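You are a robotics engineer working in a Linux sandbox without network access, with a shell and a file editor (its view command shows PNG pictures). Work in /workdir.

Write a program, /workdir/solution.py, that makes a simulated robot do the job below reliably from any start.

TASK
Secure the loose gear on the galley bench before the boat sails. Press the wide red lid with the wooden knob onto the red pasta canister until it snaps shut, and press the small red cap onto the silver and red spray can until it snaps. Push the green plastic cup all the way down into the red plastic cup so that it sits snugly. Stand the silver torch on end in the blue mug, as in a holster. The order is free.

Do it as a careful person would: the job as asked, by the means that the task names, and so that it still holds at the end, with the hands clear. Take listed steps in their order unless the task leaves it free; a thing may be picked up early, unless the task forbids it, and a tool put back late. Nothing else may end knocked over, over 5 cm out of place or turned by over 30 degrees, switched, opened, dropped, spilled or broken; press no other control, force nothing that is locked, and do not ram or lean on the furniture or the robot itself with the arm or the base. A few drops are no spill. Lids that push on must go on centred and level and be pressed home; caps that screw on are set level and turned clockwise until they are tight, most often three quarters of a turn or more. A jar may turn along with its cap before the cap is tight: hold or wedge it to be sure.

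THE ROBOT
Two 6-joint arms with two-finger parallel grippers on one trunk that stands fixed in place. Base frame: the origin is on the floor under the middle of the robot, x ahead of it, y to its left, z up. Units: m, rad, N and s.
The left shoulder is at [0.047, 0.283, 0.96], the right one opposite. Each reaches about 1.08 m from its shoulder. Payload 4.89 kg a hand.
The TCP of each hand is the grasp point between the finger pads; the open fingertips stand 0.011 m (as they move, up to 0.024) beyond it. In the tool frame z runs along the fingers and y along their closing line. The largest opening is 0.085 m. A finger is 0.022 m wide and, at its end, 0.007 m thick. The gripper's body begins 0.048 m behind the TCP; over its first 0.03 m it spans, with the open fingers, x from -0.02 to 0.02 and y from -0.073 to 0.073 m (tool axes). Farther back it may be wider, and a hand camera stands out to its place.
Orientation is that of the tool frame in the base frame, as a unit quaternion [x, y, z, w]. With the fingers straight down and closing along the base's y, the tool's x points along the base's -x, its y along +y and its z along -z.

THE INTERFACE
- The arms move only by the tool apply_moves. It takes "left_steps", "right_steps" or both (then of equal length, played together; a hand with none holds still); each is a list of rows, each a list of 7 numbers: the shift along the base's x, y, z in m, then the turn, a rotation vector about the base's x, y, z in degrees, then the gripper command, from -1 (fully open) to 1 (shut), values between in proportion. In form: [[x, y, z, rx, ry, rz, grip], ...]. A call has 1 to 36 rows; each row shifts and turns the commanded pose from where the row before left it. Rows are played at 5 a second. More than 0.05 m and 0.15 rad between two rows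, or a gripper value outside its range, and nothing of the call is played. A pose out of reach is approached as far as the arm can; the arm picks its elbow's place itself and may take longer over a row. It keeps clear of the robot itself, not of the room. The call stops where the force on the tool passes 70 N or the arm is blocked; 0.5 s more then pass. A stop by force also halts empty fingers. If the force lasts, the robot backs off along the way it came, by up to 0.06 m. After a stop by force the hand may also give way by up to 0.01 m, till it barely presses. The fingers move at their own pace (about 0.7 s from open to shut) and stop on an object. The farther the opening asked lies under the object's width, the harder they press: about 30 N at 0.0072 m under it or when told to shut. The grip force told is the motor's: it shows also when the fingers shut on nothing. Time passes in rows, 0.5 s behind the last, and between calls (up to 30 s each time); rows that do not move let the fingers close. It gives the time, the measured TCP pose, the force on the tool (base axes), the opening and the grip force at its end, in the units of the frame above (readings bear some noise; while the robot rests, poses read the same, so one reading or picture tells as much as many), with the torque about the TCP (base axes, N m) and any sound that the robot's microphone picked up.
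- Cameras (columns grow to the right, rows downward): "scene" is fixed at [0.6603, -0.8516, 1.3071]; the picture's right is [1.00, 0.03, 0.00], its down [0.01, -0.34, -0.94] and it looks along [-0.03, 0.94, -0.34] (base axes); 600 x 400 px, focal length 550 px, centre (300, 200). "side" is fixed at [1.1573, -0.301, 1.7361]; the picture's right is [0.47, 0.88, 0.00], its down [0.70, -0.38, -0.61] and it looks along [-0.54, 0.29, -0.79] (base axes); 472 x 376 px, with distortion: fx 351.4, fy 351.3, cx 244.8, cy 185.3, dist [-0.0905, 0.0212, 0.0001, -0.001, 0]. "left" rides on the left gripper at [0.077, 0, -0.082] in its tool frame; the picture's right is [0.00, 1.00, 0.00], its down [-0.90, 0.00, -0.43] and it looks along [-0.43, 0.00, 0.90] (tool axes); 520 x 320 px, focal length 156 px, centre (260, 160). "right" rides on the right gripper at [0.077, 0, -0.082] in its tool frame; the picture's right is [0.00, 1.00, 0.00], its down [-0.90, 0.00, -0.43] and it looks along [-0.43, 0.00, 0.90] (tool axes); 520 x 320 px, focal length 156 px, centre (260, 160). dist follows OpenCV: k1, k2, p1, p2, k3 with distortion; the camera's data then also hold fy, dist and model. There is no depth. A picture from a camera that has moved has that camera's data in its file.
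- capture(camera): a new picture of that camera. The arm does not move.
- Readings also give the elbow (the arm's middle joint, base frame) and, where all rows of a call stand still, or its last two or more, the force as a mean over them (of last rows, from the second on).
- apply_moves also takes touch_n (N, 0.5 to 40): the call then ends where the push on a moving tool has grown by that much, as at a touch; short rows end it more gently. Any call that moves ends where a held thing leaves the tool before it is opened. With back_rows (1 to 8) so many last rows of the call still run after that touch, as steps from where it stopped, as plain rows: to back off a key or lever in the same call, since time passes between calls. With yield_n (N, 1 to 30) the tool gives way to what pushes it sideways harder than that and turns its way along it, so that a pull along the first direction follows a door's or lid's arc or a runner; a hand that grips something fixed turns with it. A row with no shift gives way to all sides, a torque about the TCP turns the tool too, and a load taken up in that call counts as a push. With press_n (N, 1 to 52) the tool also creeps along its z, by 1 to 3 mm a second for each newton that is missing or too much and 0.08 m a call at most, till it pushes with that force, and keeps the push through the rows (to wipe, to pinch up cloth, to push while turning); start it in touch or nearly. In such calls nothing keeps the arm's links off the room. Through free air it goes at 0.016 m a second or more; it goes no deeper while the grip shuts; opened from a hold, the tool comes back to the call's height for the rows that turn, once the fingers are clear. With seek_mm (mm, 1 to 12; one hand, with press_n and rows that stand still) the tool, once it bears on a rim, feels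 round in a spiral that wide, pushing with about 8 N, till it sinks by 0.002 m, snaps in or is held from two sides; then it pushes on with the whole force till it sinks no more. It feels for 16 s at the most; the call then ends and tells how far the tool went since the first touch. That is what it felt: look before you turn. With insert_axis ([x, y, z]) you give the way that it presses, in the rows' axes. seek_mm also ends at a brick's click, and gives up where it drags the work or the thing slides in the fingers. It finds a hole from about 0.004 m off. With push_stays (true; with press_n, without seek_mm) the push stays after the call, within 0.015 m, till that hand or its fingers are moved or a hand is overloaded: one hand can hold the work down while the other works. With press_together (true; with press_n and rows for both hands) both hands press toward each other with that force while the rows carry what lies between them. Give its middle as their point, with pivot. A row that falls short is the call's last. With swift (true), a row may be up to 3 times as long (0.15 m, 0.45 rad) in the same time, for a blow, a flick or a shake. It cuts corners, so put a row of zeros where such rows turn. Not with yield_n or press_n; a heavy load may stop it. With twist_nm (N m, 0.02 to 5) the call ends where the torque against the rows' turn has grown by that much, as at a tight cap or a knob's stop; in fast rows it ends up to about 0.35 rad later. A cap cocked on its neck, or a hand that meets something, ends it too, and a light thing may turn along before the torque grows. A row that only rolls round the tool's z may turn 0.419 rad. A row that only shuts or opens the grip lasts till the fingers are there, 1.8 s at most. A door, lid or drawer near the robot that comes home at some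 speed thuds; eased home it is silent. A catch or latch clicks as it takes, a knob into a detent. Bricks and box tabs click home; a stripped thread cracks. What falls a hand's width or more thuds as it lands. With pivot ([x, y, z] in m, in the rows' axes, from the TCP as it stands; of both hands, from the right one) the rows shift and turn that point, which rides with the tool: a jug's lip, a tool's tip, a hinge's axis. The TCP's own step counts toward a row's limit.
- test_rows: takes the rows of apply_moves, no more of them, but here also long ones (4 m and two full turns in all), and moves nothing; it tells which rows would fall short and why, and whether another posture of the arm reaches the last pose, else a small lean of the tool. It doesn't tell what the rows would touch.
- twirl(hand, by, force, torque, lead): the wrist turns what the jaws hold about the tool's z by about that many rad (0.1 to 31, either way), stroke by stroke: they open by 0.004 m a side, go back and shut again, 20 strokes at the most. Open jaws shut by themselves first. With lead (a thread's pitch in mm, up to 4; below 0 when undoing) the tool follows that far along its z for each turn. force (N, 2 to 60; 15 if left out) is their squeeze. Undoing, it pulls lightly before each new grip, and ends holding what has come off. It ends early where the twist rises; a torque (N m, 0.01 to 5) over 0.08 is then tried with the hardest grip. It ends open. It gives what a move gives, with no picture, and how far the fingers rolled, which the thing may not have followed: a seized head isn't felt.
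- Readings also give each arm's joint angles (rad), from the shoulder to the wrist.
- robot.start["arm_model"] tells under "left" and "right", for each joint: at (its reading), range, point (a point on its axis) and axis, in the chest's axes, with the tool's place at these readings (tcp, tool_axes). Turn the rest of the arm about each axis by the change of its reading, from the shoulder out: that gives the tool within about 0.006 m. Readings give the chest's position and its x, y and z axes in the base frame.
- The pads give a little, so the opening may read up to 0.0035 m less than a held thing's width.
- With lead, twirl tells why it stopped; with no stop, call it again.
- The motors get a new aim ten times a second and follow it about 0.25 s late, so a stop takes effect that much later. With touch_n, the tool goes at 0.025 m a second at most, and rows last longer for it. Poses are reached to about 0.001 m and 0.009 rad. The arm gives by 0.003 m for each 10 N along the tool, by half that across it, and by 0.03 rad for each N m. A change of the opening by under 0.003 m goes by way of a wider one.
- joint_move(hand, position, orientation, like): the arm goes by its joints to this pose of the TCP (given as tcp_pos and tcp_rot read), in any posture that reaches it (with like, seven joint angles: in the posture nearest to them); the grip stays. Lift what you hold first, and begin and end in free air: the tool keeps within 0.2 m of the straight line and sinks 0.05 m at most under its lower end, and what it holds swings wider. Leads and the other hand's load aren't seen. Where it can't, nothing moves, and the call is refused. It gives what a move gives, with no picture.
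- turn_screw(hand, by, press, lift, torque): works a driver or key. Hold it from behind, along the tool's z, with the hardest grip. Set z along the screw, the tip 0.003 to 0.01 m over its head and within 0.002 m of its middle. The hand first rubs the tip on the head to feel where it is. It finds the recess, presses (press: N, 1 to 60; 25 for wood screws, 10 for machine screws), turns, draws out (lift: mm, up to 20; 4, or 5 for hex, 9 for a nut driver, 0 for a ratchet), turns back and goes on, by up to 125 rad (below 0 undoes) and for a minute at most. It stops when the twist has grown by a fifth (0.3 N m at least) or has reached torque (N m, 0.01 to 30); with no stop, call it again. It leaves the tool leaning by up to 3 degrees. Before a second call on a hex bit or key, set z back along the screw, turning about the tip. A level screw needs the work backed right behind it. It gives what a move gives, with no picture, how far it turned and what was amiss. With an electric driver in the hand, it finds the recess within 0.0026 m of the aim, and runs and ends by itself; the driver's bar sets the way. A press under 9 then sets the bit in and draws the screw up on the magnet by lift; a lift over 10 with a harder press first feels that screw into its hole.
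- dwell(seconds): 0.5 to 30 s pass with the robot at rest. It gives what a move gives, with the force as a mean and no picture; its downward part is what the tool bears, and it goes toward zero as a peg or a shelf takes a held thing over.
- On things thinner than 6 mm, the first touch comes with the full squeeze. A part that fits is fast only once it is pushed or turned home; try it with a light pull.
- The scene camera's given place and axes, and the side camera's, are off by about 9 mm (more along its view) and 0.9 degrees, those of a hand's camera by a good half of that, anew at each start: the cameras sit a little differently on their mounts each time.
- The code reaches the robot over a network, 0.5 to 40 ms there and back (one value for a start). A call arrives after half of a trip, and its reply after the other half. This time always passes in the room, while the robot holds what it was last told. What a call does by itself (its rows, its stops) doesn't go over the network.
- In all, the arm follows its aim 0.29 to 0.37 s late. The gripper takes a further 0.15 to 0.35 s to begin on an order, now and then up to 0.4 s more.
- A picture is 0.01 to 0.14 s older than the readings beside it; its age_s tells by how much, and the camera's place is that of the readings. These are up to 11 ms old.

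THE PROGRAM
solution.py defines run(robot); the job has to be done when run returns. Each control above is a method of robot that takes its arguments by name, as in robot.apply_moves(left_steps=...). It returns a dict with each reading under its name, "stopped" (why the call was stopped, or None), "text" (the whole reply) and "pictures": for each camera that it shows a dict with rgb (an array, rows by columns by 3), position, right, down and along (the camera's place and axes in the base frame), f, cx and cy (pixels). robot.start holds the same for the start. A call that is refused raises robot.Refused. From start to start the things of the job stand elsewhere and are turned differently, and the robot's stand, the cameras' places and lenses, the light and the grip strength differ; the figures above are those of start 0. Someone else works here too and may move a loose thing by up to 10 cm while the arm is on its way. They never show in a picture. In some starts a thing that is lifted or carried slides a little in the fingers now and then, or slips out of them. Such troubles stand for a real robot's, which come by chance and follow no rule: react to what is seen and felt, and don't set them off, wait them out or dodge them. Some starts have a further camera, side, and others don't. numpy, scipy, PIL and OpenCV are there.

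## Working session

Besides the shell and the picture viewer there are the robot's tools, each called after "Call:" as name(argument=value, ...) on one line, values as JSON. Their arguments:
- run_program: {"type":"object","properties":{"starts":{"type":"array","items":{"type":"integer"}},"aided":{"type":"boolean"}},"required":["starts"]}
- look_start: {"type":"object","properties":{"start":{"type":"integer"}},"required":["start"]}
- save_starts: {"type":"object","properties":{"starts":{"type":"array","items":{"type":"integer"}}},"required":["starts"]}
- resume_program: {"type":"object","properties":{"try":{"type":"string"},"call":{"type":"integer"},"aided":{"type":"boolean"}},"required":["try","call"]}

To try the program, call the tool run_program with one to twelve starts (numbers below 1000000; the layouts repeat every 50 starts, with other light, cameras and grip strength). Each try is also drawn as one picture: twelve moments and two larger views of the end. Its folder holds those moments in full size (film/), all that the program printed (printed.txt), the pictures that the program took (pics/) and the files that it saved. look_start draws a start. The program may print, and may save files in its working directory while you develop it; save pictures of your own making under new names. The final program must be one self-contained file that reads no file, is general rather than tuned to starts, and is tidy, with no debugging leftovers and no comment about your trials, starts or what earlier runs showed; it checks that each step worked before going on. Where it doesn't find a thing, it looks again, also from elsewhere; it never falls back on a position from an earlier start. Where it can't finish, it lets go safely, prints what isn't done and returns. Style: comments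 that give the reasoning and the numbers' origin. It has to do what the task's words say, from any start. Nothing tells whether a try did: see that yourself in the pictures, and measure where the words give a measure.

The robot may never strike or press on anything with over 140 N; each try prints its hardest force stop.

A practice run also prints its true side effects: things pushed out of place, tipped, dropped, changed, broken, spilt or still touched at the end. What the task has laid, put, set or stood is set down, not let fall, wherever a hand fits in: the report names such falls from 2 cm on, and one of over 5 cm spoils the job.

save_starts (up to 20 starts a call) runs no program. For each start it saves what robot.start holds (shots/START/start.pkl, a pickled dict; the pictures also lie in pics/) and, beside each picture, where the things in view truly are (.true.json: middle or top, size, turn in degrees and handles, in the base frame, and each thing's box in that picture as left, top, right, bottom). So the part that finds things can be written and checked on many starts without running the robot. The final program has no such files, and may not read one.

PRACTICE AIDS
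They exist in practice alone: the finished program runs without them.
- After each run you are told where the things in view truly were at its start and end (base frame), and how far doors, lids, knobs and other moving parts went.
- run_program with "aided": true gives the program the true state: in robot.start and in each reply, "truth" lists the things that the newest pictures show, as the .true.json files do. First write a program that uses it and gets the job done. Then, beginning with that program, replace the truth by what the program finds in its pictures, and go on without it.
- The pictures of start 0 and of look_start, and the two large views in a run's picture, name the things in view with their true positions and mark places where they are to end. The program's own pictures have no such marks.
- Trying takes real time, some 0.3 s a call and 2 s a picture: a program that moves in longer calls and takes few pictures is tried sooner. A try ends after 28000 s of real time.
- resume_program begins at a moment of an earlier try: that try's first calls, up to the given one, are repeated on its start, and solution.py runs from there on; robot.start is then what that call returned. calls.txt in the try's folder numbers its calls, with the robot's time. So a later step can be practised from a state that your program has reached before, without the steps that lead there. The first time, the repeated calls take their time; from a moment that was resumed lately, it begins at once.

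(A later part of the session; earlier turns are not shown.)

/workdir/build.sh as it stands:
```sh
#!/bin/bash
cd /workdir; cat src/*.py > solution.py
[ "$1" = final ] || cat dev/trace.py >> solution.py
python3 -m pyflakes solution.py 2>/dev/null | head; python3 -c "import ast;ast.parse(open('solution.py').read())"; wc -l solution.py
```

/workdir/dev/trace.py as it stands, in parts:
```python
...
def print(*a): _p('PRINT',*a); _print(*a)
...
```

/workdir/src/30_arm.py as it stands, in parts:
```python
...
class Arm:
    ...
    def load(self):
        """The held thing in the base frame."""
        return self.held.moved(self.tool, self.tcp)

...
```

```bash
cd /workdir; cat src/50_bench.py src/40_plan.py
```

```text
# ---------------------------------------------------------------- finding one's way about the bench

# In the order in which they are sought: each one found is masked out for those that look like it.
KINDS = [GREEN_CUP, CANISTER, LID, MUG, RED_CUP, CAP, CAN, TORCH]
WHOLE_BENCH = (0.42, -0.6), (1.1, 0.68)       # as far as the arms reach
LIKELY, SURE = 0.35, 0.5                      # worth a closer look; not reached by any look-alike
# Poses of the right hand that show its half of the bench from all sides; the left mirrors them.
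SURVEY = np.array([(0.60, -0.22, 1.22, 0, 0), (0.84, -0.20, 1.15, 0, 0.26), (0.66, -0.40, 1.12, -1.3, -0.26),
                   (0.70, -0.17, 1.12, 1.3, 0), (0.62, -0.24, 1.13, 2.6, -0.35)])
PARKED = np.array([0.38, -0.55, 1.25, 0, 0])


def for_hand(hand, pose):
    return pose * [1, -1, 1, -1, 1] if hand == "left" else pose


class Bench:
    """What is known of the bench, and how the arms move and look about on it."""

    def __init__(self, robot):
        self.robot = robot
        self.arms = [Arm(robot, hand) for hand in HANDS]
        self.things = {}              # by kind: where it was last seen; held and lost things are left out
        self.lost = {}                # by kind: where to begin looking for it
        self.views = {}               # by kind: pictures that show it where it is now
        self.rounds = 0               # how often the whole bench was looked over
        self.clutter = None

    @property
    def holder(self):
        return next((arm for arm in self.arms if arm.held), None)

    def costs(self, arm, poses, opening=None, held=None, handled=()):
        return strain(arm.hand, poses, arm.opening if opening is None else opening, self.things.values(),
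                      self.clutter, held or arm.held, handled)

    def go(self, arm, goal):
        """Takes the arm to a pose through free air, once the other arm is parked; gives whether it could."""
        corners = route(arm.hand, arm.pose, goal, lambda poses: self.costs(arm, poses))
        if corners is None:
            return False
        for other in self.arms:
            if other is not arm:
                self.park(other)
        arm.move(*corners)
        return True

    def travel(self, arm, goal):
        if not self.go(arm, goal):
            raise Trouble(f"the {arm.hand} arm has no clear way")

    def park(self, arm):
        parked = for_hand(arm.hand, PARKED)
        if np.linalg.norm(arm.tcp - parked[:3]) > 0.02:
            corners = route(arm.hand, arm.pose, parked, lambda poses: self.costs(arm, poses))
            if corners is None:
                raise Trouble(f"the {arm.hand} arm has no clear way back")
            arm.move(*corners)

    def rise(self, arm, height):
        arm.move(highest(arm.hand, arm.pose, height))

    def about(self, arm, tcp, tool):
        """The things that can hide one another, with the arm's load as it is at this pose."""
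        return [*self.things.values(), *([arm.held.moved(tool, tcp)] if arm.held else [])]

    def shown(self, arm, thing, pose):
        """How many points of a thing's outline the arm's camera would see from a pose."""
        tcp, tool = pose[:3], tool_axes(pose)
        return len(Sight(arm.camera, tcp, tool, arm.opening, self.about(arm, tcp, tool)).shows(thing)[0])

    def look(self, arm):
        picture = self.robot.capture(camera=arm.hand)["pictures"][arm.hand]
        return View(arm.camera, picture, arm.opening, self.about(arm, arm.tcp, arm.tool))

    def look_at(self, arm, thing, height, turns, count):
        """Pictures of a thing from so many sides, with the TCP at a height and one of these (yaw, lean)."""
        poses = np.array([(*(thing.middle + away * level(way))[:2], height, *turn_)
                          for way, away, turn_ in product(YAWS[::3], (0.07, 0.12, 0.18), turns)])
        costs = self.costs(arm, poses)
        poses, costs = poses[costs < 3], costs[costs < 3]
        rays = poses[:, :3] + tool_axes(poses) @ arm.camera.place - thing.middle
        merits = [self.shown(arm, thing, pose) for pose in poses] / dot(rays, rays) ** 0.25 / (1 + costs)
        views = []
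        for pose in poses[peaks(unit(rays), merits, count + 2, 0.6)]:
            if len(views) < count and self.go(arm, pose):
                views.append(self.look(arm))
        return views

    def look_all_round(self):
        """Pictures of the whole bench, each time from somewhat different places."""
        aside = 0.06 * min(self.rounds, 1) * level(2.4 * self.rounds)
        self.rounds += 1
        views = []
        for arm in [self.holder] if self.holder else self.arms:
            for pose in SURVEY:
                pose = for_hand(arm.hand, pose + [*aside, 0, 0])
                pose[2] = max(pose[2], arm.safe_height)
                if arm.held:
                    pose[4] = arm.pose[4]
                if self.go(arm, pose):
                    views.append(self.look(arm))
        return views

    def survey(self):
        """Finds the things, and by them how the cameras sit on the hands."""
        views, cameras = self.look_all_round(), [arm.camera for arm in self.arms]
        # A wrong guess or two is outvoted here, and the true cameras then tell right from wrong.
        painted = [kind for kind in KINDS if kind.painted]
        guesses = [thing for kind in painted for thing in standing(kind, views, *WHOLE_BENCH)[:1]]
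        fit(guesses, views, cameras=cameras, reaches=(8, 6, 4, 3, 2))
        for kind in KINDS:
            self.find(kind, views, *WHOLE_BENCH)
            for view in views:
                view.things = list(self.things.values())
        fitted = fit(self.things.values(), views, cameras=cameras, reaches=(3, 2, 2))
        self.things = {thing.kind: thing for thing, _ in fitted}
        self.clutter = Clutter(views, list(self.things.values()))

    def find(self, kind, views, low, high):
        """Seeks a thing between two corners of the bench: as it is kept, fallen over, or on its target."""
        job = next((job for job in JOBS if job.kind is kind), None)
        rivals = [thing for thing in self.things.values() if thing.kind is not kind and thing.foot[2] < BENCH + 0.03]
        ways = [lying, standing] if kind is TORCH else [standing, lying]
        best, sureness = None, LIKELY
        for way in ways if job and self.clutter else ways[:1]:      # only what was handled can have fallen over
            for candidate in way(kind, views, low, high) if sureness < SURE else ():
                if any(rival.distance(candidate.middle) < 0.01 for rival in rivals):
                    continue
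                thing, sure = best_of([candidate], views)
                if thing and self.clutter:                # what was there all along is a look-alike
                    sure -= 0.2 * np.mean(self.clutter.top(thing.surface()) > BENCH + 0.02)
                if sure > sureness:
                    best, sureness = thing, sure
        if job and job.target in self.things and sureness < SURE:
            thing, sure = best_of(perched(kind, self.things[job.target], job.seat, views), views, LOOSE)
            if sure > sureness and covering(thing, views) > 0.5:
                best = thing
        if best:
            self.note(best, views)
        return best is not None

    def note(self, thing, views=()):
        self.things[thing.kind], self.views[thing.kind] = thing, list(views)
        self.lost.pop(thing.kind, None)

    def lose(self, kind):
        self.lost[kind] = self.things.pop(kind).middle

    def locate(self, kind):
        """Finds a lost thing, first round its last place and then on the whole bench; gives whether it did."""
        if kind in self.lost:
            place = self.lost.pop(kind)
            arm = self.holder or self.arms[int(place[1] < 0)]
            turns = [arm.pose[3:]] if arm.held else list(product(YAWS[::9], (0, 0.45)))
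            views = self.look_at(arm, Thing(kind, np.append(place[:2], BENCH), UP), arm.safe_height, turns, 3)
            if views:                 # it may have been moved by 0.1 m, or have rolled somewhat farther
                self.find(kind, views, place[:2] - 0.16, place[:2] + 0.16)
        if kind not in self.things:
            views = self.look_all_round()
            return bool(views) and self.find(kind, views, *WHOLE_BENCH)
        return True

    def confirm(self, kind, view):
        """Checks in a new picture that a thing is still there, and betters its place."""
        thing = self.things[kind]
        if len(view.shows(thing)[0]) < 30:
            return
        views = [view] + [v for v in self.views[kind] if np.linalg.norm(v.eye - thing.middle) < 0.3]
        if abs(thing.axis[2]) < 0.2:
            # A lying thing's long sides fit just as well when it is shifted along them or turned round.
            thing = refit(thing, [laid(kind, thing.middle + shift * thing.axis, bearing(thing.axis) + flip)
                                  for shift, flip in product(np.arange(-0.06, 0.061, 0.005), (0, np.pi))], [view])[0]
        if fit([thing], [view])[0][1] < 0.4:
            self.lose(kind)
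            raise Trouble(f"the {kind.name} is not where it was")
        # Older pictures help only if the thing has not been moved since.
        (thing, _), = fit([thing], [view])
        views = [v for v in views if v is view or fit([thing], [v], 0 * ON_BENCH, reaches=(2,))[0][1] > 0.4]
        self.note(fit([thing], views, reaches=(3, 2, 2))[0][0], views)

    def resting_places(self, kind, near):
        """Ways to stand or lay a thing on free parts of the bench, behind its rail; the nearest first."""
        places = grid((0.62, -0.45), (0.92, 0.46), 0.04, BENCH).reshape(-1, 3)
        others = [thing for thing in self.things.values() if thing.kind is not kind]
        for place in sorted(places, key=lambda place: np.linalg.norm((place - near)[:2])):
            ways = [laid(kind, place, yaw) for yaw in YAWS[::3]] if kind is TORCH else [Thing(kind, place, UP)]
            for thing in ways:
                points = thing.surface()
                if (self.clutter.top(points).max() <= BENCH
                        and all(other.distance(points, with_handle=True).min() > 0.03 for other in others)):
                    yield thing


# ---------------------------------------------------------------- choosing poses

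@dataclass(frozen=True)
class Job:
    """A thing to be put on or into another.  Heights count from each one's foot."""
    text: str
    kind: Kind
    target: Kind
    seat: float           # the height on the target where the thing's foot ends
    hold: float           # the height where the fingers take the thing
    width: float          # how wide it is there
    room: float           # how far below that the fingertips may reach
    opening: float        # of the fingers, on their way in and out
    push: float           # the force that brings it home
    lead: float           # how far above its seat the target already guides it
    tips: tuple = None    # for pressing on top of it: the fingers' opening and the height they meet
    snaps: bool = False


# The torch stands on its wide head, and is held just behind its switch, where its weight
# twists it least in the fingers.
JOBS = [
    Job("press the wide lid onto the pasta canister", LID, CANISTER, seat=0.1215, hold=0.038, width=0.021,
        room=0.0115, opening=0.06, push=15, lead=0.008, tips=(0.045, 0.023), snaps=True),
    Job("press the cap onto the spray can", CAP, CAN, seat=0.13, hold=0.026, width=0.066,
        room=0.02, opening=FULL_OPENING, push=22, lead=0.008, tips=(0.01, 0.046), snaps=True),
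    Job("stand the torch in the mug", TORCH, MUG, seat=0.004, hold=0.106, width=0.028,
        room=0.022, opening=0.07, push=2.5, lead=0.03),
    Job("push the green cup into the red cup", GREEN_CUP, RED_CUP, seat=0.0445, hold=0.092, width=0.0735,
        room=0.03, opening=FULL_OPENING, push=18, lead=0.052, tips=(0.066, 0.1)),
]
YAWS = np.radians(np.arange(0, 360, 10))
LEANS = np.radians(np.arange(-75, 76, 7.5))


def strain(hand, poses, opening, things, clutter, held=None, handled=()):
    """How ill each pose suits the arm: 0 is easy, infinite is out of reach or in collision.

    held is a thing in the tool frame.  The things in handled stand in for those of their
    kinds; the fingers and the held thing may touch them, and the hand may come closer.
    """
    angles, wrist = posture(hand, poses)
    margins = np.nan_to_num(np.minimum(angles - JOINT_RANGES[:, 0], JOINT_RANGES[:, 1] - angles), nan=-1).min(axis=1)
    balls = [HAND_BALLS, finger_balls(opening)]
    if held:
        balls.append(np.pad(held.surface(), ((0, 0), (0, 1))))
    balls = np.vstack(balls)
    centres = np.concatenate([wrist, poses[:, None, :3] + balls[:, :3] @ tool_axes(poses).transpose(0, 2, 1)], axis=1)
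    radii = np.append([WRIST_RADIUS] * wrist.shape[1], balls[:, 3])
    body = wrist.shape[1] + len(HAND_BALLS)
    gaps = (centres[:, :body, 2] - radii[:body] - BENCH).min(axis=1)
    for thing in things:
        if all(thing.kind is not other.kind for other in handled):
            gaps = np.minimum(gaps, (thing.distance(centres, with_handle=True) - radii).min(axis=1))
    for thing in handled:
        gaps = np.minimum(gaps, 2 * (thing.distance(centres[:, :body], with_handle=True) - radii[:body]).min(axis=1))
    cost = ramp(margins, 0.4, 0) ** 2 + 3 * ramp(gaps, 0.035, 0) ** 2
    if clutter:
        spread = np.where(np.arange(len(radii)) < body, 0.7 * radii, radii + 0.01)[:, None]
        tops = np.array([clutter.top(centres + spread * way) for way in level(np.arange(4) * np.pi / 2)])
        sunk = ramp((tops > BENCH) * (tops + 0.015 + radii - centres[..., 2]), 0, 0.04)
        cost += 0.5 * sunk[..., :body].max(axis=0).sum(axis=1)
        # A thing must be taken where it is, but the fingers can choose its freer sides.
        cost += 2 * sunk[..., body:body + 6].mean(axis=(0, 2)) if handled else sunk[..., body:].max(axis=(0, 2))
    return np.where((margins > 0) & (gaps > 0.003), cost, np.inf)


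def highest(hand, pose, height):
    """The pose raised to a height, or as near to it as the arm reaches."""
    poses = raised(pose, np.linspace(0, max(height - pose[2], 0), 20))
    reached = np.nan_to_num(posture(hand, poses)[0][:, 2]) > JOINT_RANGES[2, 0] + 0.1
    return poses[max(np.cumprod(reached).sum() - 1, 0)]


def route(hand, start, goal, cost_of):
    """The cheapest way to a pose: straight up, across, straight down.  Gives its corners, or None.

    The last joint can't turn all round, so the yaw may have to go the long way.  At the end of
    its reach the arm may have to draw in first, and a leaning hand to straighten before it turns.
    """
    best, best_cost = None, np.inf
    nearest = np.round((start[3] - goal[3]) / (2 * np.pi))
    shoulder = np.array([0.06, 0.42 if hand == "left" else -0.42])
    for vias, turns, rise in product(([], [0.5], [0.2, 0.8]), (0, 1, -1), (0, 0.03, 0.06, 0.1, 0.15)):
        end = goal + [0, 0, 0, 2 * np.pi * (nearest + turns), 0]
        height = max(start[2], end[2]) + rise
        first, last = highest(hand, start, height), highest(hand, end, height)
        middles = between(first, last, vias)
        middles[:, 2] = height
        offsets = middles[:, :2] - shoulder
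        middles[:, :2] = shoulder + unit(offsets) * np.minimum(np.linalg.norm(offsets, axis=1, keepdims=True), 0.7)
        if len(vias) == 2:
            middles[:, 3:] = (start[3], 0), (end[3], 0)
        corners = [start, first, *middles, last, end]
        sizes = np.linalg.norm(np.diff(corners, axis=0) * [1, 1, 1, 0.12, 0.2], axis=1)
        if sizes.sum() >= best_cost or abs(end[3] - start[3]) > 7:
            continue
        poses = np.vstack([between(a, b, np.linspace(0, 1, 2 + int(size / 0.015)))
                           for a, b, size in zip(corners, corners[1:], sizes)])
        costs = cost_of(poses)
        # The arm is at the start already: if that is tight, it only must not get worse.
        leaving = np.cumprod(np.isinf(costs)).astype(bool) & (np.arange(len(poses)) < 2 + sizes[0] / 0.015)
        cost = sizes.sum() + 0.1 * costs[~leaving].sum()
        if cost < best_cost and np.nanmax(np.abs(np.diff(posture(hand, poses)[0], axis=0))) < 1:
            best, best_cost = corners, cost
    return best


def square_yaws(thing):
    """The yaws at which the fingers close square to a thing's axis: all, if it is upright."""
    yaws = bearing(thing.axis) + YAWS
    return yaws[np.abs(level(yaws + np.pi / 2) @ thing.axis) < 0.1]


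def grasps(job, thing):
    """The poses from which the fingers can take the thing."""
    point = thing.at(job.hold)
    room = job.room if thing.upright else point[2] - BENCH - 0.003
    poses = np.array([(*point, yaw, lean) for yaw, lean in product(square_yaws(thing), LEANS)])
    # Draw back till the fingertips' lower corners (a finger is 0.022 m wide) clear what lies below.
    sin, cos = np.abs(np.sin(poses[:, 4])), np.cos(poses[:, 4])
    back = np.maximum(finger_reach(job.width) - (room - 0.011 * sin) / cos, 0)
    poses[:, :3] -= back[:, None] * tool_axes(poses)[..., 2]
    return poses[back < finger_reach(job.width) - 0.004]


def in_tool(thing, pose):
    tool = tool_axes(pose)
    return thing.moved(tool.T, -tool.T @ pose[:3])


def placings(held, goal):
    """The poses that bring a held thing into the goal's place, one for each of its square yaws."""
    poses = np.zeros((len(square_yaws(goal)), 5))
    poses[:, 3] = square_yaws(goal)
    lean = np.arctan2(-held.axis[0], -held.axis[2]) - np.arctan2(level(poses[:, 3]) @ goal.axis, goal.axis[2])
    poses[:, 4] = (lean + np.pi) % (2 * np.pi) - np.pi
    poses[:, :3] = goal.foot - tool_axes(poses) @ held.foot
    return poses
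```

```bash
cd /workdir; cat src/30_arm.py; cat dev/shim.py; cat exp.sh
```

```text
# ---------------------------------------------------------------- the arms
#
# The fingers always close along a level line, so a pose is (x, y, z, yaw, lean): the fingers
# point down, leaning toward the yaw, and the camera rides on the side away from the yaw.

class Trouble(Exception):
    """A step did not go as planned, and has to be begun again from a fresh look."""


def tool_axes(poses):
    yaw, lean = poses[..., 3], poses[..., 4, None]
    along, closing = level(yaw) * np.sin(lean) - UP * np.cos(lean), level(yaw + np.pi / 2)
    return np.stack([np.cross(closing, along), closing, along], axis=-1)


def raised(poses, height):
    return poses + np.multiply.outer(height, [0, 0, 1, 0, 0])


def between(start, end, shares):
    return start + np.multiply.outer(shares, end - start)


def posture(hand, poses):
    """The elbow-up posture for each pose: joint angles (NaN out of reach), and points of wrist and forearm.

    The lengths are those of robot.start["arm_model"].  The left arm mirrors the right one.
    """
    mirror = np.array([1, -1 if hand == "left" else 1, 1])
    base, upper, fore, offset = np.array([0.06, -0.42, 0.96]), 0.425, 0.392, 0.134
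    tool = tool_axes(poses) * mirror[:, None]
    x, z = tool[..., 0], tool[..., 2]
    wrist = poses[:, :3] * mirror - 0.242 * z - base
    with np.errstate(invalid="ignore"):
        swing = np.arctan2(wrist[:, 1], wrist[:, 0]) - np.arcsin(offset / np.hypot(wrist[:, 0], wrist[:, 1]))
        ahead, side = level(swing), level(swing + np.pi / 2)
        link = unit(np.cross(z, side))
        knuckle = wrist - 0.1 * link
        out, up = dot(knuckle, ahead), knuckle[:, 2]
        elbow = np.arccos((out ** 2 + up ** 2 - upper ** 2 - fore ** 2) / (2 * upper * fore))
    shoulder = np.arctan2(out, up) - np.arctan2(fore * np.sin(elbow), upper + fore * np.cos(elbow))
    pitch = (shoulder + elbow + np.arctan2(link[:, 2], dot(link, ahead)) + 1.3) % (2 * np.pi) - 1.3
    roll = np.arctan2(-dot(x, np.cross(z, link)), -dot(x, link))
    angles = np.c_[swing, shoulder, elbow, pitch, np.arccos(dot(z, side)), roll]
    bend, end = upper * (np.sin(shoulder)[:, None] * ahead + np.cos(shoulder)[:, None] * UP), knuckle - offset * side
    points = np.stack([wrist, knuckle, (knuckle + end) / 2, *between(end, bend, [0, 0.16, 0.32, 0.5])], axis=1)
    return angles, np.nan_to_num((points + base) * mirror)


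# The joints' ranges, less 0.15 rad; the elbow and the wrist's middle joint keep off their dead points.
JOINT_RANGES = np.array([(-2.8, 2.8), (-1.5, 1.8), (0.25, 2.7), (-1.0, 4.6), (0.35, 2.8), (-2.9, 2.9)])
WRIST_RADIUS = 0.062
# The hand as balls (x, y, z, radius) in the tool frame: links, palm, body, camera and its rod.
HAND_BALLS = np.array([(0, 0.053, -0.058, 0.022), (0, -0.053, -0.058, 0.022), (0, 0.035, -0.088, 0.026),
                       (0, -0.035, -0.088, 0.026), (0, 0, -0.075, 0.025), (0, 0, -0.12, 0.042), (0, 0, -0.18, 0.045),
                       (0.083, 0, -0.094, 0.026), (0.05, 0, -0.12, 0.022), (-0.038, 0, -0.105, 0.024)])


def finger_balls(opening):
    tip = finger_reach(opening)
    return np.array([(0, side * (opening / 2 + out), tip - back, radius) for side in (1, -1)
                     for out, back, radius in ((0.003, 0.01, 0.011), (0.008, 0.028, 0.013), (0.014, 0.046, 0.017))])


class Arm:
    """One arm with its camera and what it holds."""

    def __init__(self, robot, hand):
        self.robot, self.hand = robot, hand
        self.reading = robot.start
        self.grip = -1.0
        self.held = None              # the thing in the fingers, in the tool frame
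        self.heard = ""               # the sounds since this was last cleared
        self.camera = Camera(robot.start["pictures"][hand], self.tcp, self.tool)

    def read(self, name):
        return np.array(self.reading[f"{self.hand}_{name}"], float)

    @property
    def tcp(self):
        return self.read("tcp_pos")

    @property
    def tool(self):
        return Rotation.from_quat(self.read("tcp_rot")).as_matrix()

    @property
    def opening(self):
        return float(np.clip(self.read("gripper_width"), 0, FULL_OPENING))

    @property
    def pose(self):
        tool = self.tool
        yaw = bearing(tool[:, 1]) - np.pi / 2
        return np.array([*self.tcp, yaw, np.arctan2(tool[:, 2] @ level(yaw), -tool[2, 2])])

    @property
    def load(self):
        """The held thing in the base frame."""
        return self.held.moved(self.tool, self.tcp)

    @property
    def safe_height(self):
        """The TCP's height at which the hand and its load clear the capped can, the tallest thing."""
        hang = self.tcp[2] - self.load.surface()[:, 2].min() if self.held else 0.0
        return BENCH + 0.21 + max(hang, 0.05)

    def hold(self, thing):
        self.held = thing.moved(self.tool.T, -self.tool.T @ self.tcp)

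    def send(self, rows, **options):
        """Plays rows of (shift, turn); gives why they were stopped, or None."""
        steps = [[*map(float, row), self.grip] for row in rows]
        self.reading = self.robot.apply_moves(**{f"{self.hand}_steps": steps}, **options)
        self.heard += str(self.reading.get("heard", ""))
        return self.reading["stopped"]

    def follow(self, poses, **options):
        """Goes from the measured pose through these, one to a row; gives why it was stopped, or None."""
        places = np.vstack([self.tcp, poses[:, :3]])
        tools = Rotation.from_matrix(np.concatenate([self.tool[None], tool_axes(poses)]))
        rows = np.c_[np.diff(places, axis=0), (tools[1:] * tools[:-1].inv()).as_rotvec(degrees=True)]
        for first in range(0, len(rows), 36):
            stopped = self.send(rows[first:first + 36], **options)
            if stopped:
                return stopped
        return None

    def path(self, corners):
        """Poses along straight legs through the corners.  Each leg is eased, so that it ends true."""
        start = self.pose
        start[3] += 2 * np.pi * np.round((corners[0][3] - start[3]) / (2 * np.pi))
        legs = []
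        for end in corners:
            # The fastest row stays within four fifths of a row's limits, 0.05 m and 0.15 rad.
            size = max(np.linalg.norm((end - start)[:3]) / 0.04, np.linalg.norm((end - start)[3:]) / 0.11)
            speeds = np.ones(2 + int(np.ceil(size)))
            for k, share in ((1, 0.67), (0, 0.33)):
                speeds[k] = speeds[-1 - k] = share
            if size > 0.01:
                legs.append(between(start, end, np.cumsum(speeds) / speeds.sum()))
            start = end
        return np.vstack(legs + [start])

    def move(self, *corners, guard=None):
        """Goes through the corners.  With a guard (N) it goes slowly, and a touch is trouble."""
        for _ in range(3):
            stopped = self.follow(self.path(corners), **({"touch_n": guard} if guard else {}))
            if stopped and "left the tool" in stopped and self.held is None:
                continue                      # said of a thing that has only been pressed
            if stopped:
                raise Trouble(f"the {self.hand} arm was stopped: {stopped}")
            break
        if np.linalg.norm(self.tcp - corners[-1][:3]) > 0.015:
            raise Trouble(f"the {self.hand} arm fell short")

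    def settle(self, pose):
        """Takes out the last millimetres."""
        for _ in range(3):
            if np.linalg.norm(self.tcp - pose[:3]) > 0.0007:
                self.move(pose, guard=4)

    def push(self, depth, force, step):
        """Goes straight down by steps till the push has grown by the force; gives whether it met anything."""
        count = int(np.clip(np.ceil(depth / step), 1, 36))
        stopped = self.send([(0, 0, -depth / count, 0, 0, 0)] * count, touch_n=force)
        if stopped and "left the tool" in stopped:
            raise Trouble(f"the {self.hand} hand lost its hold")
        # A weak grip slides before it gives the whole force.
        return bool(stopped) or self.read("wrist_force")[2] > 4

    def seek(self):
        """Feels round on a rim, 5 mm wide, till the load sinks."""
        self.send(np.zeros((5, 6)), press_n=12, seek_mm=5, insert_axis=[0, 0, -1])

    def set_opening(self, opening):
        self.grip = float(np.clip(1 - 2 * opening / FULL_OPENING, -1, 1))
        self.send(np.zeros((1, 6)))           # such a row lasts till the fingers are there



# ======== experiment ========
np.set_printoptions(precision=3,suppress=True,linewidth=200)
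class Shim:
    def __init__(s,robot):
        s.r=robot; s.Refused=robot.Refused; s.start=dict(robot.dwell(seconds=0.5)); s.start['pictures']={h:robot.capture(camera=h)['pictures'][h] for h in HANDS}
    def __getattr__(s,n): return getattr(s.r,n)
IMS=[]; CL=[None]
def shot(robot,cam,tag,crop=(slice(0,260),slice(90,430))):
    r=robot.capture(camera=cam); im=r['pictures'][cam]['rgb'][crop][:,:,::-1].copy(); im=cv2.resize(im,(340,260))
    cv2.putText(im,tag,(3,15),0,.5,(0,0,255),2); IMS.append(im)
    L=IMS+[im*0]*(-len(IMS)%4); cv2.imwrite('m.png',np.vstack([np.hstack(L[i:i+4]) for i in range(0,len(L),4)])); return r.get('truth')
def balls_of(arm,poses,opening):
    b=np.vstack([HAND_BALLS,finger_balls(opening)]); _,w=posture(arm.hand,poses)
    c=np.concatenate([w,poses[:,None,:3]+b[:,:3]@tool_axes(poses).transpose(0,2,1)],axis=1)
    return c,np.append([WRIST_RADIUS]*w.shape[1],b[:,3])
def pin_pose(R,L,spot,things,op=0.0):
    poses=np.array([(*spot,BENCH,y,l) for y,l in product(YAWS,LEANS)]); T=tool_axes(poses)
    poses[:,:3]-=finger_reach(op)*T[...,2]+0.011*np.sign(poses[:,4:].round(3))*T[...,0]
    cost=0
    for lift in (0,.05):
        P=raised(poses,lift); cost=cost+strain(R.hand,P,op,things,CL[0])
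        c,r=balls_of(R,P,op)
        for up in (0,.05):
            c2,r2=balls_of(L,raised(L.pose,up)[None],L.opening)
            gap=(np.linalg.norm(c[:,:,None]-c2[0],axis=-1)-r[:,None]-r2).min(axis=(1,2))
            cost=cost+np.where(gap>.005,3*ramp(gap,.05,0)**2,np.inf)
    cost+=.5*poses[:,4]**2
    i=cost.argmin(); return poses[i],cost[i]
def std(k,x,y): return Thing(k,np.array([x,y,BENCH]),UP)
def do_pin(R,p,force=15):
    R.set_opening(0); back=-tool_axes(p)[:,2]; q=p.copy(); q[:3]+=back*.12+[0,0,.02]; q2=q.copy(); q2[2]=1.17; q2[:2]+=back[:2]*.1
    R.move(np.array([0.5,-0.35,1.22,*p[3:]]),q2,q,raised(p,0.02))
    print('pin',R.push(0.04,3,0.002),R.tcp-p[:3])
    R.send([[0,0,-force*.0006/4,0,0,0]]*4+[[0]*6]*4); print(R.read('wrist_force'),R.tcp-p[:3])
def scene(green,red,canister,can,mug):
    return [std(GREEN_CUP,*green),std(RED_CUP,*red),std(CANISTER,*canister),Thing(LID,np.array([*canister,.9815]),UP),std(CAN,*can),Thing(CAP,np.array([*can,.99]),UP),std(MUG,*mug)]
S124=scene((.866,.2),(.72,-.046),(.733,-.22),(.541,.155),(.55,-.206))
S144=scene((.916,.229),(.761,-.053),(.79,-.22),(.563,.201),(.562,-.186))
S107=scene((.907,.169),(.701,-.112),(.813,-.264),(.552,.18),(.525,-.232))
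def best_pin(R,L,things,d,ways):
    best=None
    for w in ways:
        spot=(things[0].foot+d*level(np.radians(w)))[:2]
        p,c=pin_pose(R,L,spot,things)
        if best is None or c<best[1]: best=p,c,w
    print('best',best); return best[0]
def do_pin(R,p,things,force=15):
    R.set_opening(0); back=-tool_axes(p)[:,2]; q=raised(p,.05)
    corners=route('right',R.pose,q,lambda P:strain("right",P,0.0,things,CL[0])); print(np.array(corners))
    R.move(*corners); R.move(raised(p,0.025),guard=4)
    print('pin',R.push(0.04,3,0.002),R.tcp-p[:3])
    R.send([[0,0,-force*.0006/4,0,0,0]]*4+[[0]*6]*4); print(R.read('wrist_force'),R.tcp-p[:3])
def clutter_of(s):
    import pickle; C=Clutter.__new__(Clutter); C.heights=pickle.load(open('/workdir/dev/clutter.pkl','rb'))[str(s)]; return C
def regrasp(L,cup,yaw,lean):
    L.set_opening(.085); L.move(raised(L.pose,.06)); g=np.array([*cup.at(.088),np.radians(yaw),np.radians(lean)])
    L.move(raised(g,.06)); L.move(g,guard=4); L.set_opening(0); L.hold(cup); print('grasp',L.opening,L.read('grasp_force'))
def pose_for(L,foot,tilt,yaw,lean0):
    p=np.array([0,0,0,np.radians(yaw),np.radians(lean0+tilt)]); p[:3]=foot-tool_axes(p)@L.held.foot; return p
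def low_grasp(L,S,cup,ways,h=.028):
    poses=np.array([(*cup.at(h),np.radians(y),l) for y in ways for l in LEANS])
    c=sum(strain(L.hand,raised(poses,u),.085,S,CL[0],handled=[cup]) for u in (0,.04))
    i=c.argsort()[:4]; print([(np.degrees(poses[k,3:]).round(),round(c[k],2)) for k in i]); return poses[i[0]]
S222=scene((.84,.209),(.73,-.13),(.778,-.293),(.505,.248),(.498,-.24))
def cloth(T): return [t['centre'] for t in T or [] if t['name']=='dish cloth'],[(t['centre'],t['tilt']) for t in T or [] if t['name']=='plastic cup'][:1]
class _H:
    def __init__(s,h): s.hand=h
def pin_for(Lposes,spot,things):
    poses=np.array([(*spot,BENCH,y,l) for y,l in product(YAWS,LEANS)]); T=tool_axes(poses)
    poses[:,:3]-=finger_reach(0)*T[...,2]+0.011*np.sign(poses[:,4:].round(3))*T[...,0]
    cost=sum(strain('right',raised(poses,u),0,things,CL[0]) for u in (0,.05))
    c,r=balls_of(_H('right'),poses,0); c2,r2=balls_of(_H('left'),Lposes,.073)
    for cc in c2:
        gap=(np.linalg.norm(c[:,:,None]-cc,axis=-1)-r[:,None]-r2).min(axis=(1,2)); cost=cost+np.where(gap>.003,ramp(gap,.05,0)**2,np.inf)
    cost+=.3*poses[:,4]**2; i=cost.argmin(); return poses[i],cost[i]
def laid_pose(cup,g,tilt,way,s,h=.031):
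    held=in_tool(cup,g); p=g.copy(); p[4]+=np.radians(tilt); p[:3]=cup.foot+[0,0,h*abs(np.sin(np.radians(tilt)))+.003]+s*level(np.radians(way))-tool_axes(p)@held.foot; return p
def peel(robot,L,R,below=.035,lyaw=-120,pics=3,top=.16,gap=.004):
    p=L.pose; q=np.array([.62,.1,1.33,np.radians(lyaw),p[4]])
    L.move(raised(p,.22),q)
    foot=q[:3]-.092*UP; u=level(np.radians(60))
    def rp(d,h): return np.array([*(foot-d*u+h*UP),np.radians(60),np.radians(90)])
    def both(tag,cam='left'):
        T=shot(robot,cam,tag,(slice(20,320),slice(90,430))); c,g=cloth(T)
        print(tag,'cloth',c and (np.array(c[0])-foot),'cup',g and (np.array(g[0][0])-foot,g[0][1]))
    R.set_opening(.085); R.move(np.array([.5,-.25,1.3,np.radians(60),np.radians(45)]),rp(.14,-below)); both('before','right')
    R.move(rp(.005,-below),guard=8); R.set_opening(0); both('shut','right'); print(R.opening)
    way=[(.03,-below),(.045,-below+.008),(.055,-.015)]+[(.0287+.08*min(h,.1)+gap+.024,h) for h in np.arange(0,top,.0125)]
    for k,(d,h) in enumerate(way):
        st=R.follow(np.vstack([between(R.pose,rp(d,h),[.34,.67,1]),rp(d,h),rp(d,h)])); F=R.read('wrist_force')
        print('%3d %3d  out %.1f up %.1f  w %.4f %.4f L %s'%(d*1000,h*1000,F@u,-F[2],R.opening,R.reading['left_gripper_width'],((np.array(R.reading['left_tcp_pos'])-q[:3])*1000).round()),st or '')
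        if k%pics==pics-1: both('%d'%(h*1000))
        if np.linalg.norm(F)>35: break
    R.follow(R.path([rp(.18,h)]),touch_n=10); print(R.read('wrist_force')); both('end'); both('end','right')
    return rp
#!/bin/bash
cd /workdir; cat src/*.py dev/shim.py - > solution.py
```

View /workdir/runs/050_start222/m.png

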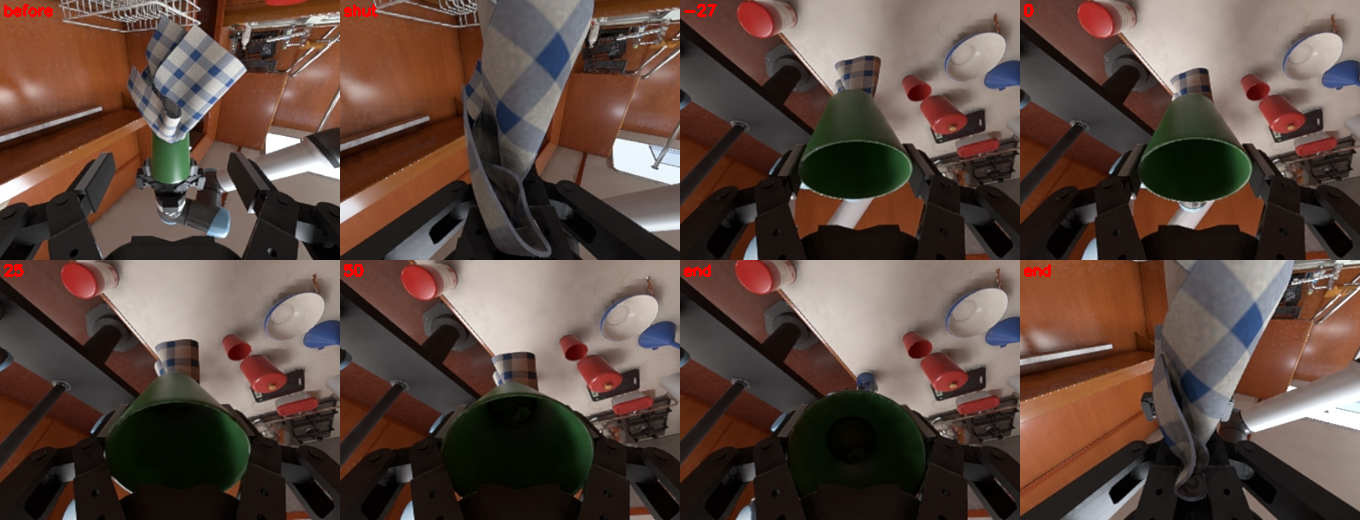

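```bash
cd /workdir; ./build.sh; ls runs | tr '\n' ' ' | cut -c1-3000; echo; ls runs/042_start222 runs/049_start222; cat runs/049_start222/printed.txt | tail -40
```

```text
1480 solution.py
004_start3 005_start3 006_start3 007_start3 008_start4 009_start10 009_start18 009_start35 009_start5 010_start3 011_start3 012_start3 014_start107 015_start107 016_start112 016_start120 016_start121 016_start124 016_start135 016_start144 017_start124 018_start124 019_start124 020_start124 021_start124 022_start124 023_start124 024_start124 025_start144 026_start107 027_start144 028_start144 029_start107 030_start144 031_start144 032_start201 032_start202 032_start203 032_start204 032_start205 032_start206 033_start200 033_start207 033_start208 033_start209 033_start210 033_start211 033_start212 034_start200 035_start200 036_start200 037_start144 038_start144 039_start144 040_start144 041_start213 041_start214 041_start215 041_start216 041_start217 041_start218 041_start219 042_start220 042_start221 042_start222 042_start223 042_start225 042_start226 042_start227 043_start222 044_start222 045_start222 046_start222 047_start222 048_start222 049_start222 050_start222 

runs/042_start222:
calls.txt
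film
film.png
log.pkl
pics
printed.txt
solution.py
trace.txt

runs/049_start222:
calls.txt
film
film.png
m.png
pics
printed.txt
solution.py
before [ 0.1  0.1 -0.4] 0.085 0.0733 ([[0.62, 0.092, 1.227]], [([0.621, 0.099, 1.339], 0)])
shut [ 0.9 -0.1  0.1] 0.0043 0.0733 ([[0.624, 0.105, 1.228]], [([0.621, 0.099, 1.339], 0)])
40 -140 [0.6 1.3 0.6] 0.0043 0.0733 ([[0.607, 0.081, 1.239]], [([0.62, 0.098, 1.339], 0)])
70 -110 [4.4 4.8 0.2] 0.0043 0.0733 ([[0.594, 0.058, 1.26]], [([0.619, 0.097, 1.339], 1)])
80 -80 [ 2.8  6.  -6.2] 0.0043 0.0733 ([[0.59, 0.048, 1.285]], [([0.619, 0.096, 1.342], 2)])
80 -60 [  2.9   7.1 -10.9] 0.0043 0.0733 ([[0.588, 0.045, 1.301]], [([0.619, 0.095, 1.344], 2)])
80 -45 [  4.4   6.1 -13.9] 0.0043 0.0733 ([[0.588, 0.045, 1.315]], [([0.618, 0.095, 1.347], 3)])
80 -30 [  4.5   6.6 -19.3] 0.0045 0.0733 ([[0.588, 0.042, 1.327]], [([0.616, 0.093, 1.35], 5)])
85 -15 [ 1.7  2.  -5. ] 0.0042 0.0733 ([[0.588, 0.038, 1.338]], [([0.615, 0.091, 1.355], 7)])
90 0 [ 1.6  1.2 -5.3] 0.0042 0.0733 ([[0.585, 0.035, 1.348]], [([0.612, 0.089, 1.363], 9)])
95 15 [ 0.9  1.4 -6.9] 0.0042 0.0733 ([[0.584, 0.033, 1.358]], [([0.609, 0.087, 1.371], 11)])
100 30 [ 0.9  0.9 -6.8] 0.0042 0.0733 ([[0.581, 0.031, 1.367]], [([0.607, 0.086, 1.378], 12)])
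105 45 [ 1.8  0.7 -6.5] 0.0042 0.0733 ([[0.58, 0.028, 1.376]], [([0.604, 0.084, 1.386], 14)])
110 60 [ 0.9  1.2 -5.6] 0.0042 0.0733 ([[0.578, 0.024, 1.387]], [([0.602, 0.082, 1.395], 16)])
end [ 0.9  1.2 -5.6] 0.0042 0.0733 ([[0.578, 0.025, 1.387]], [([0.602, 0.082, 1.395], 16)])
```

```bash
cd /workdir; cat /tmp/cloth.py; python3 - <<'E'
import json,glob
f=sorted(glob.glob('shots/22/pics/*.true.json'))
print(f)
for x in f[:1]:
    d=json.load(open(x))
    for t in (d if isinstance(d,list) else d.get('things',d)):
        if 'cloth' in str(t) or 'rack' in str(t): print(t)
E
```

```text
import pickle,glob,sys
for d in sorted(glob.glob('runs/*_start*')):
    try: L=pickle.load(open(d+'/log.pkl','rb'))
    except Exception: continue
    if isinstance(L,tuple): L=L[0]
    seen=[]
    for i,e in enumerate(L):
        if not isinstance(e,tuple): break
        for t in e[2].get('truth') or []:
            if t['name']=='dish cloth': seen.append((i,t))
    if seen:
        a,b=seen[0],seen[-1]
        print(d[5:],len(L),a[0],a[1].get('centre'),a[1].get('size'),'->',b[0],b[1].get('centre'),b[1].get('size'))
['shots/22/pics/000_left.true.json', 'shots/22/pics/000_right.true.json', 'shots/22/pics/000_scene.true.json', 'shots/22/pics/000_side.true.json']
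```

View /workdir/runs/049_start222/m.png

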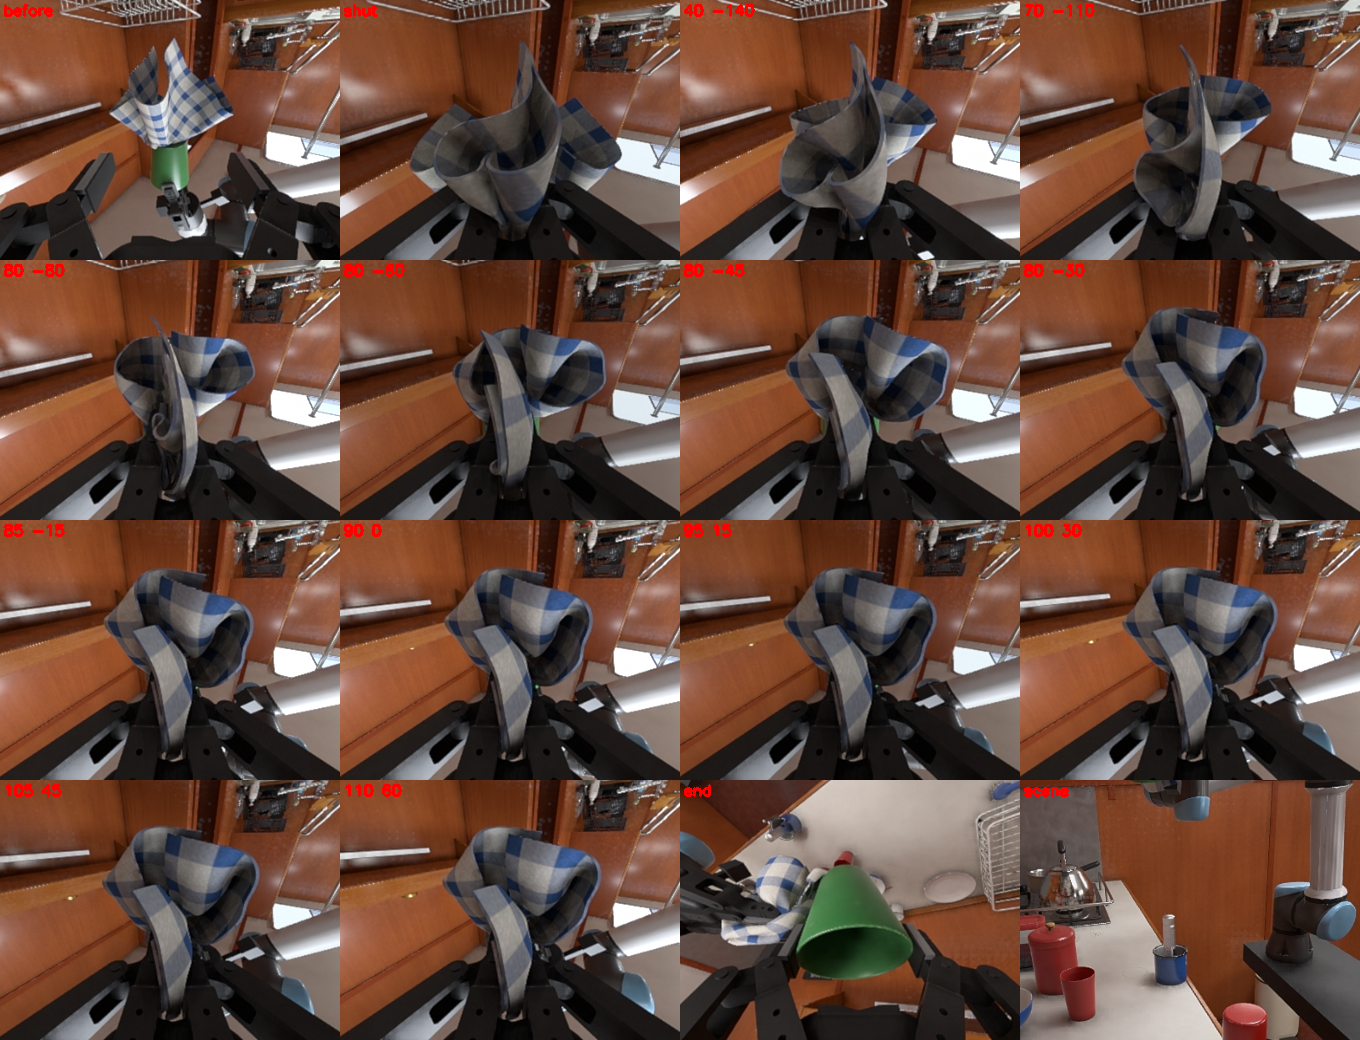

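```bash
cd /workdir; python3 /tmp/cloth.py 2>&1 | cut -c1-200; tail -25 runs/049_start222/solution.py; grep -h -o '"name": "dish cloth"[^}]*}' shots/22/pics/000_scene.true.json | head -2; python3 - <<'E'
import json
d=json.load(open('/workdir/shots/22/pics/000_scene.true.json'))
print(type(d), str(d)[:300])
E
```

```text
010_start3 117 4 [0.94, 0.231, 0.862] None -> 106 [0.94, 0.231, 0.862] None
014_start107 196 2 [0.84, 0.181, 0.862] None -> 194 [0.689, 0.001, 0.872] None
016_start112 202 4 [0.94, 0.232, 0.862] None -> 200 [0.94, 0.232, 0.862] None
016_start120 200 4 [0.89, 0.281, 0.862] None -> 198 [0.89, 0.281, 0.862] None
016_start121 175 2 [0.84, 0.231, 0.862] None -> 160 [0.84, 0.231, 0.862] None
016_start124 380 2 [0.84, 0.181, 0.862] None -> 330 [0.726, -0.024, 0.938] None
016_start135 188 4 [0.94, 0.231, 0.862] None -> 173 [0.94, 0.231, 0.862] None
016_start144 224 0 [0.89, 0.231, 0.862] None -> 222 [0.709, -0.274, 0.893] None
032_start201 137 4 [0.89, 0.231, 0.862] None -> 133 [0.89, 0.231, 0.862] None
032_start202 127 4 [0.89, 0.231, 0.862] None -> 110 [0.89, 0.231, 0.862] None
032_start203 128 4 [0.94, 0.231, 0.862] None -> 126 [0.94, 0.231, 0.862] None
032_start204 141 2 [0.84, 0.281, 0.862] None -> 139 [0.84, 0.281, 0.862] None
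032_start205 135 4 [0.89, 0.181, 0.862] None -> 133 [0.89, 0.181, 0.862] None
032_start206 175 4 [0.89, 0.231, 0.862] None -> 171 [0.89, 0.231, 0.862] None
033_start200 231 4 [0.94, 0.231, 0.862] None -> 229 [0.87, 0.063, 0.902] None
033_start207 288 2 [0.84, 0.181, 0.862] None -> 286 [0.719, 0.114, 0.871] None
033_start208 143 4 [0.89, 0.181, 0.862] None -> 141 [0.89, 0.181, 0.862] None
033_start209 196 4 [0.89, 0.281, 0.862] None -> 194 [0.89, 0.281, 0.862] None
033_start210 140 0 [0.84, 0.181, 0.862] None -> 138 [0.84, 0.181, 0.862] None
033_start211 129 2 [0.84, 0.231, 0.862] None -> 125 [0.84, 0.231, 0.862] None
033_start212 163 4 [0.94, 0.232, 0.862] None -> 161 [0.722, -0.203, 0.894] None
041_start213 130 0 [0.84, 0.281, 0.862] None -> 129 [0.84, 0.281, 0.862] None
041_start214 251 4 [0.89, 0.281, 0.862] None -> 250 [0.89, 0.281, 0.862] None
041_start215 126 4 [0.89, 0.281, 0.862] None -> 125 [0.89, 0.281, 0.862] None
041_start216 133 2 [0.84, 0.281, 0.862] None -> 130 [0.84, 0.281, 0.862] None
041_start217 188 2 [0.84, 0.231, 0.862] None -> 183 [0.84, 0.231, 0.862] None
041_start218 141 2 [0.84, 0.231, 0.862] None -> 123 [0.84, 0.231, 0.862] None
041_start219 124 4 [0.89, 0.231, 0.862] None -> 106 [0.89, 0.231, 0.862] None
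042_start220 125 4 [0.89, 0.281, 0.862] None -> 106 [0.89, 0.281, 0.862] None
042_start221 166 2 [0.84, 0.231, 0.862] None -> 163 [0.84, 0.231, 0.862] None
042_start222 302 0 [0.84, 0.181, 0.862] None -> 301 [0.786, -0.035, 0.919] None
042_start223 137 4 [0.89, 0.281, 0.862] None -> 136 [0.89, 0.281, 0.862] None
042_start225 134 4 [0.89, 0.281, 0.862] None -> 133 [0.89, 0.281, 0.862] None
042_start226 139 4 [0.89, 0.181, 0.862] None -> 138 [0.89, 0.181, 0.862] None
042_start227 146 4 [0.89, 0.281, 0.862] None -> 145 [0.89, 0.281, 0.862] None
    poses=np.array([(*spot,BENCH,y,l) for y,l in product(YAWS,LEANS)]); T=tool_axes(poses)
    poses[:,:3]-=finger_reach(0)*T[...,2]+0.011*np.sign(poses[:,4:].round(3))*T[...,0]
    cost=sum(strain('right',raised(poses,u),0,things,CL[0]) for u in (0,.05))
    c,r=balls_of(_H('right'),poses,0); c2,r2=balls_of(_H('left'),Lposes,.073)
    for cc in c2:
        gap=(np.linalg.norm(c[:,:,None]-cc,axis=-1)-r[:,None]-r2).min(axis=(1,2)); cost=cost+np.where(gap>.003,ramp(gap,.05,0)**2,np.inf)
    cost+=.3*poses[:,4]**2; i=cost.argmin(); return poses[i],cost[i]
def laid_pose(cup,g,tilt,way,s,h=.031):
    held=in_tool(cup,g); p=g.copy(); p[4]+=np.radians(tilt); p[:3]=cup.foot+[0,0,h*abs(np.sin(np.radians(tilt)))+.003]+s*level(np.radians(way))-tool_axes(p)@held.foot; return p
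def run(robot):
    robot=Shim(robot); L,R=Arm(robot,'left'),Arm(robot,'right'); L.grip=1.0
    p=L.pose; q=np.array([.62,.1,1.38,np.radians(-30),p[4]])
    L.move(raised(p,.25),q)
    u=level(np.radians(60))
    def rp(d,h): return np.array([*(q[:3]-d*u+h*UP),np.radians(60),np.radians(90)])
    def both(tag,cam='right'):
        T=shot(robot,cam,tag,(slice(20,320),slice(90,430)))
        print(tag,R.read('wrist_force'),R.opening,R.reading['left_gripper_width'],cloth(T))
    R.set_opening(.085); R.move(np.array([.5,-.25,1.3,np.radians(60),np.radians(45)]),rp(.14,-.15)); both('before')
    R.move(rp(-.005,-.155),guard=8); R.set_opening(0); both('shut')
    way=[(.04,-.14),(.07,-.11),(.08,-.08),(.08,-.06),(.08,-.045),(.08,-.03),(.085,-.015),(.09,0),(.095,.015),(.1,.03),(.105,.045),(.11,.06)]
    for d,h in way:
        st=R.follow(R.path([rp(d,h)]),touch_n=12); both('%d %d'%(d*1000,h*1000))
        if np.linalg.norm(R.read('wrist_force'))>22: break
    both('end','left'); shot(robot,'scene','scene',(slice(0,300),slice(100,500)))
<class 'dict'> {'time_s': 0.0, 'things': [{'name': 'canister', 'centre': [0.778, -0.293, 0.927], 'size': [0.106, 0.106, 0.135], 'yaw': 26.0, 'tilt': 0, 'foot_top_z': [0.86, 0.995], 'box': [238, 176, 277, 232]}, {'name': 'penetrating oil can', 'centre': [0.505, 0.248, 0.941], 'size': [0.066, 0.066, 0.162], 'yaw': 3
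```

```bash
cd /workdir; cat runs/050_start222/printed.txt; python3 - <<'E'
import pickle,glob
import numpy as np
g=[]
for d in sorted(glob.glob('runs/0[34]*_start*')):
    try: L=pickle.load(open(d+'/log.pkl','rb'))
    except Exception: continue
    if isinstance(L,tuple): L=L[0]
    m={h:max((e[2].get(h+'_grasp_force',0) for e in L if isinstance(e,tuple)),default=0) for h in('left','right')}
    g.append((d[-3:],round(m['left']),round(m['right'])))
print(g)
E
```

```text
before cloth [-0.005 -0.002 -0.062] cup (array([-0.001, -0.001,  0.051]), 0)
shut cloth [ 0.004  0.    -0.061] cup (array([0.   , 0.   , 0.051]), 0)
0.0044
 30 -35  out 2.6 up -2.8  w 0.0044 0.0733 L [-1. -1. -1.] 
 45 -27  out 1.5 up -1.0  w 0.0044 0.0733 L [-0. -1. -0.] 
-27 cloth [-0.018 -0.034 -0.055] cup (array([-0.003, -0.005,  0.051]), 6)
 55 -15  out 2.0 up 0.8  w 0.0044 0.0733 L [-1. -1. -0.] 
 56   0  out -3.2 up 10.9  w 0.0044 0.0733 L [-0.  1.  4.] 
0 cloth [-0.027 -0.043 -0.032] cup (array([-0.005, -0.006,  0.056]), 10)
 57  12  out -12.0 up 26.5  w 0.0044 0.0733 L [-1.  5.  8.] 
 58  25  out -10.0 up 7.4  w 0.0044 0.0733 L [-2.  4.  6.] 
25 cloth [-0.025 -0.045 -0.002] cup (array([-0.004, -0.003,  0.082]), 25)
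 59  37  out -4.1 up 21.7  w 0.0044 0.0752 L [-1.  7.  9.] 
 60  50  out -16.9 up 26.0  w 0.0044 0.0762 L [ 1. 10. 11.] 
50 cloth [-0.029 -0.049  0.017] cup (array([-0.005,  0.001,  0.093]), 34)
 61  62  out -38.8 up 51.5  w 0.0044 0.0769 L [ 1. 13. 17.] 
[ 0.   0.5 -3.4]
end cloth [-0.058 -0.091  0.047] cup (array([-0.019, -0.029,  0.093]), 61)
end cloth [-0.058 -0.091  0.046] cup (array([-0.019, -0.029,  0.093]), 61)
[('201', 31, 31), ('202', 42, 42), ('203', 43, 44), ('204', 39, 39), ('205', 20, 20), ('206', 35, 35), ('200', 34, 34), ('207', 25, 24), ('208', 32, 32), ('209', 30, 30), ('210', 25, 24), ('211', 33, 33), ('212', 42, 42), ('213', 29, 29), ('214', 38, 38), ('215', 29, 29), ('216', 24, 23), ('217', 28, 28), ('218', 30, 30), ('219', 41, 42), ('220', 40, 40), ('221', 29, 29), ('222', 43, 43), ('223', 22, 22), ('225', 43, 43), ('226', 38, 38), ('227', 26, 26)]
```

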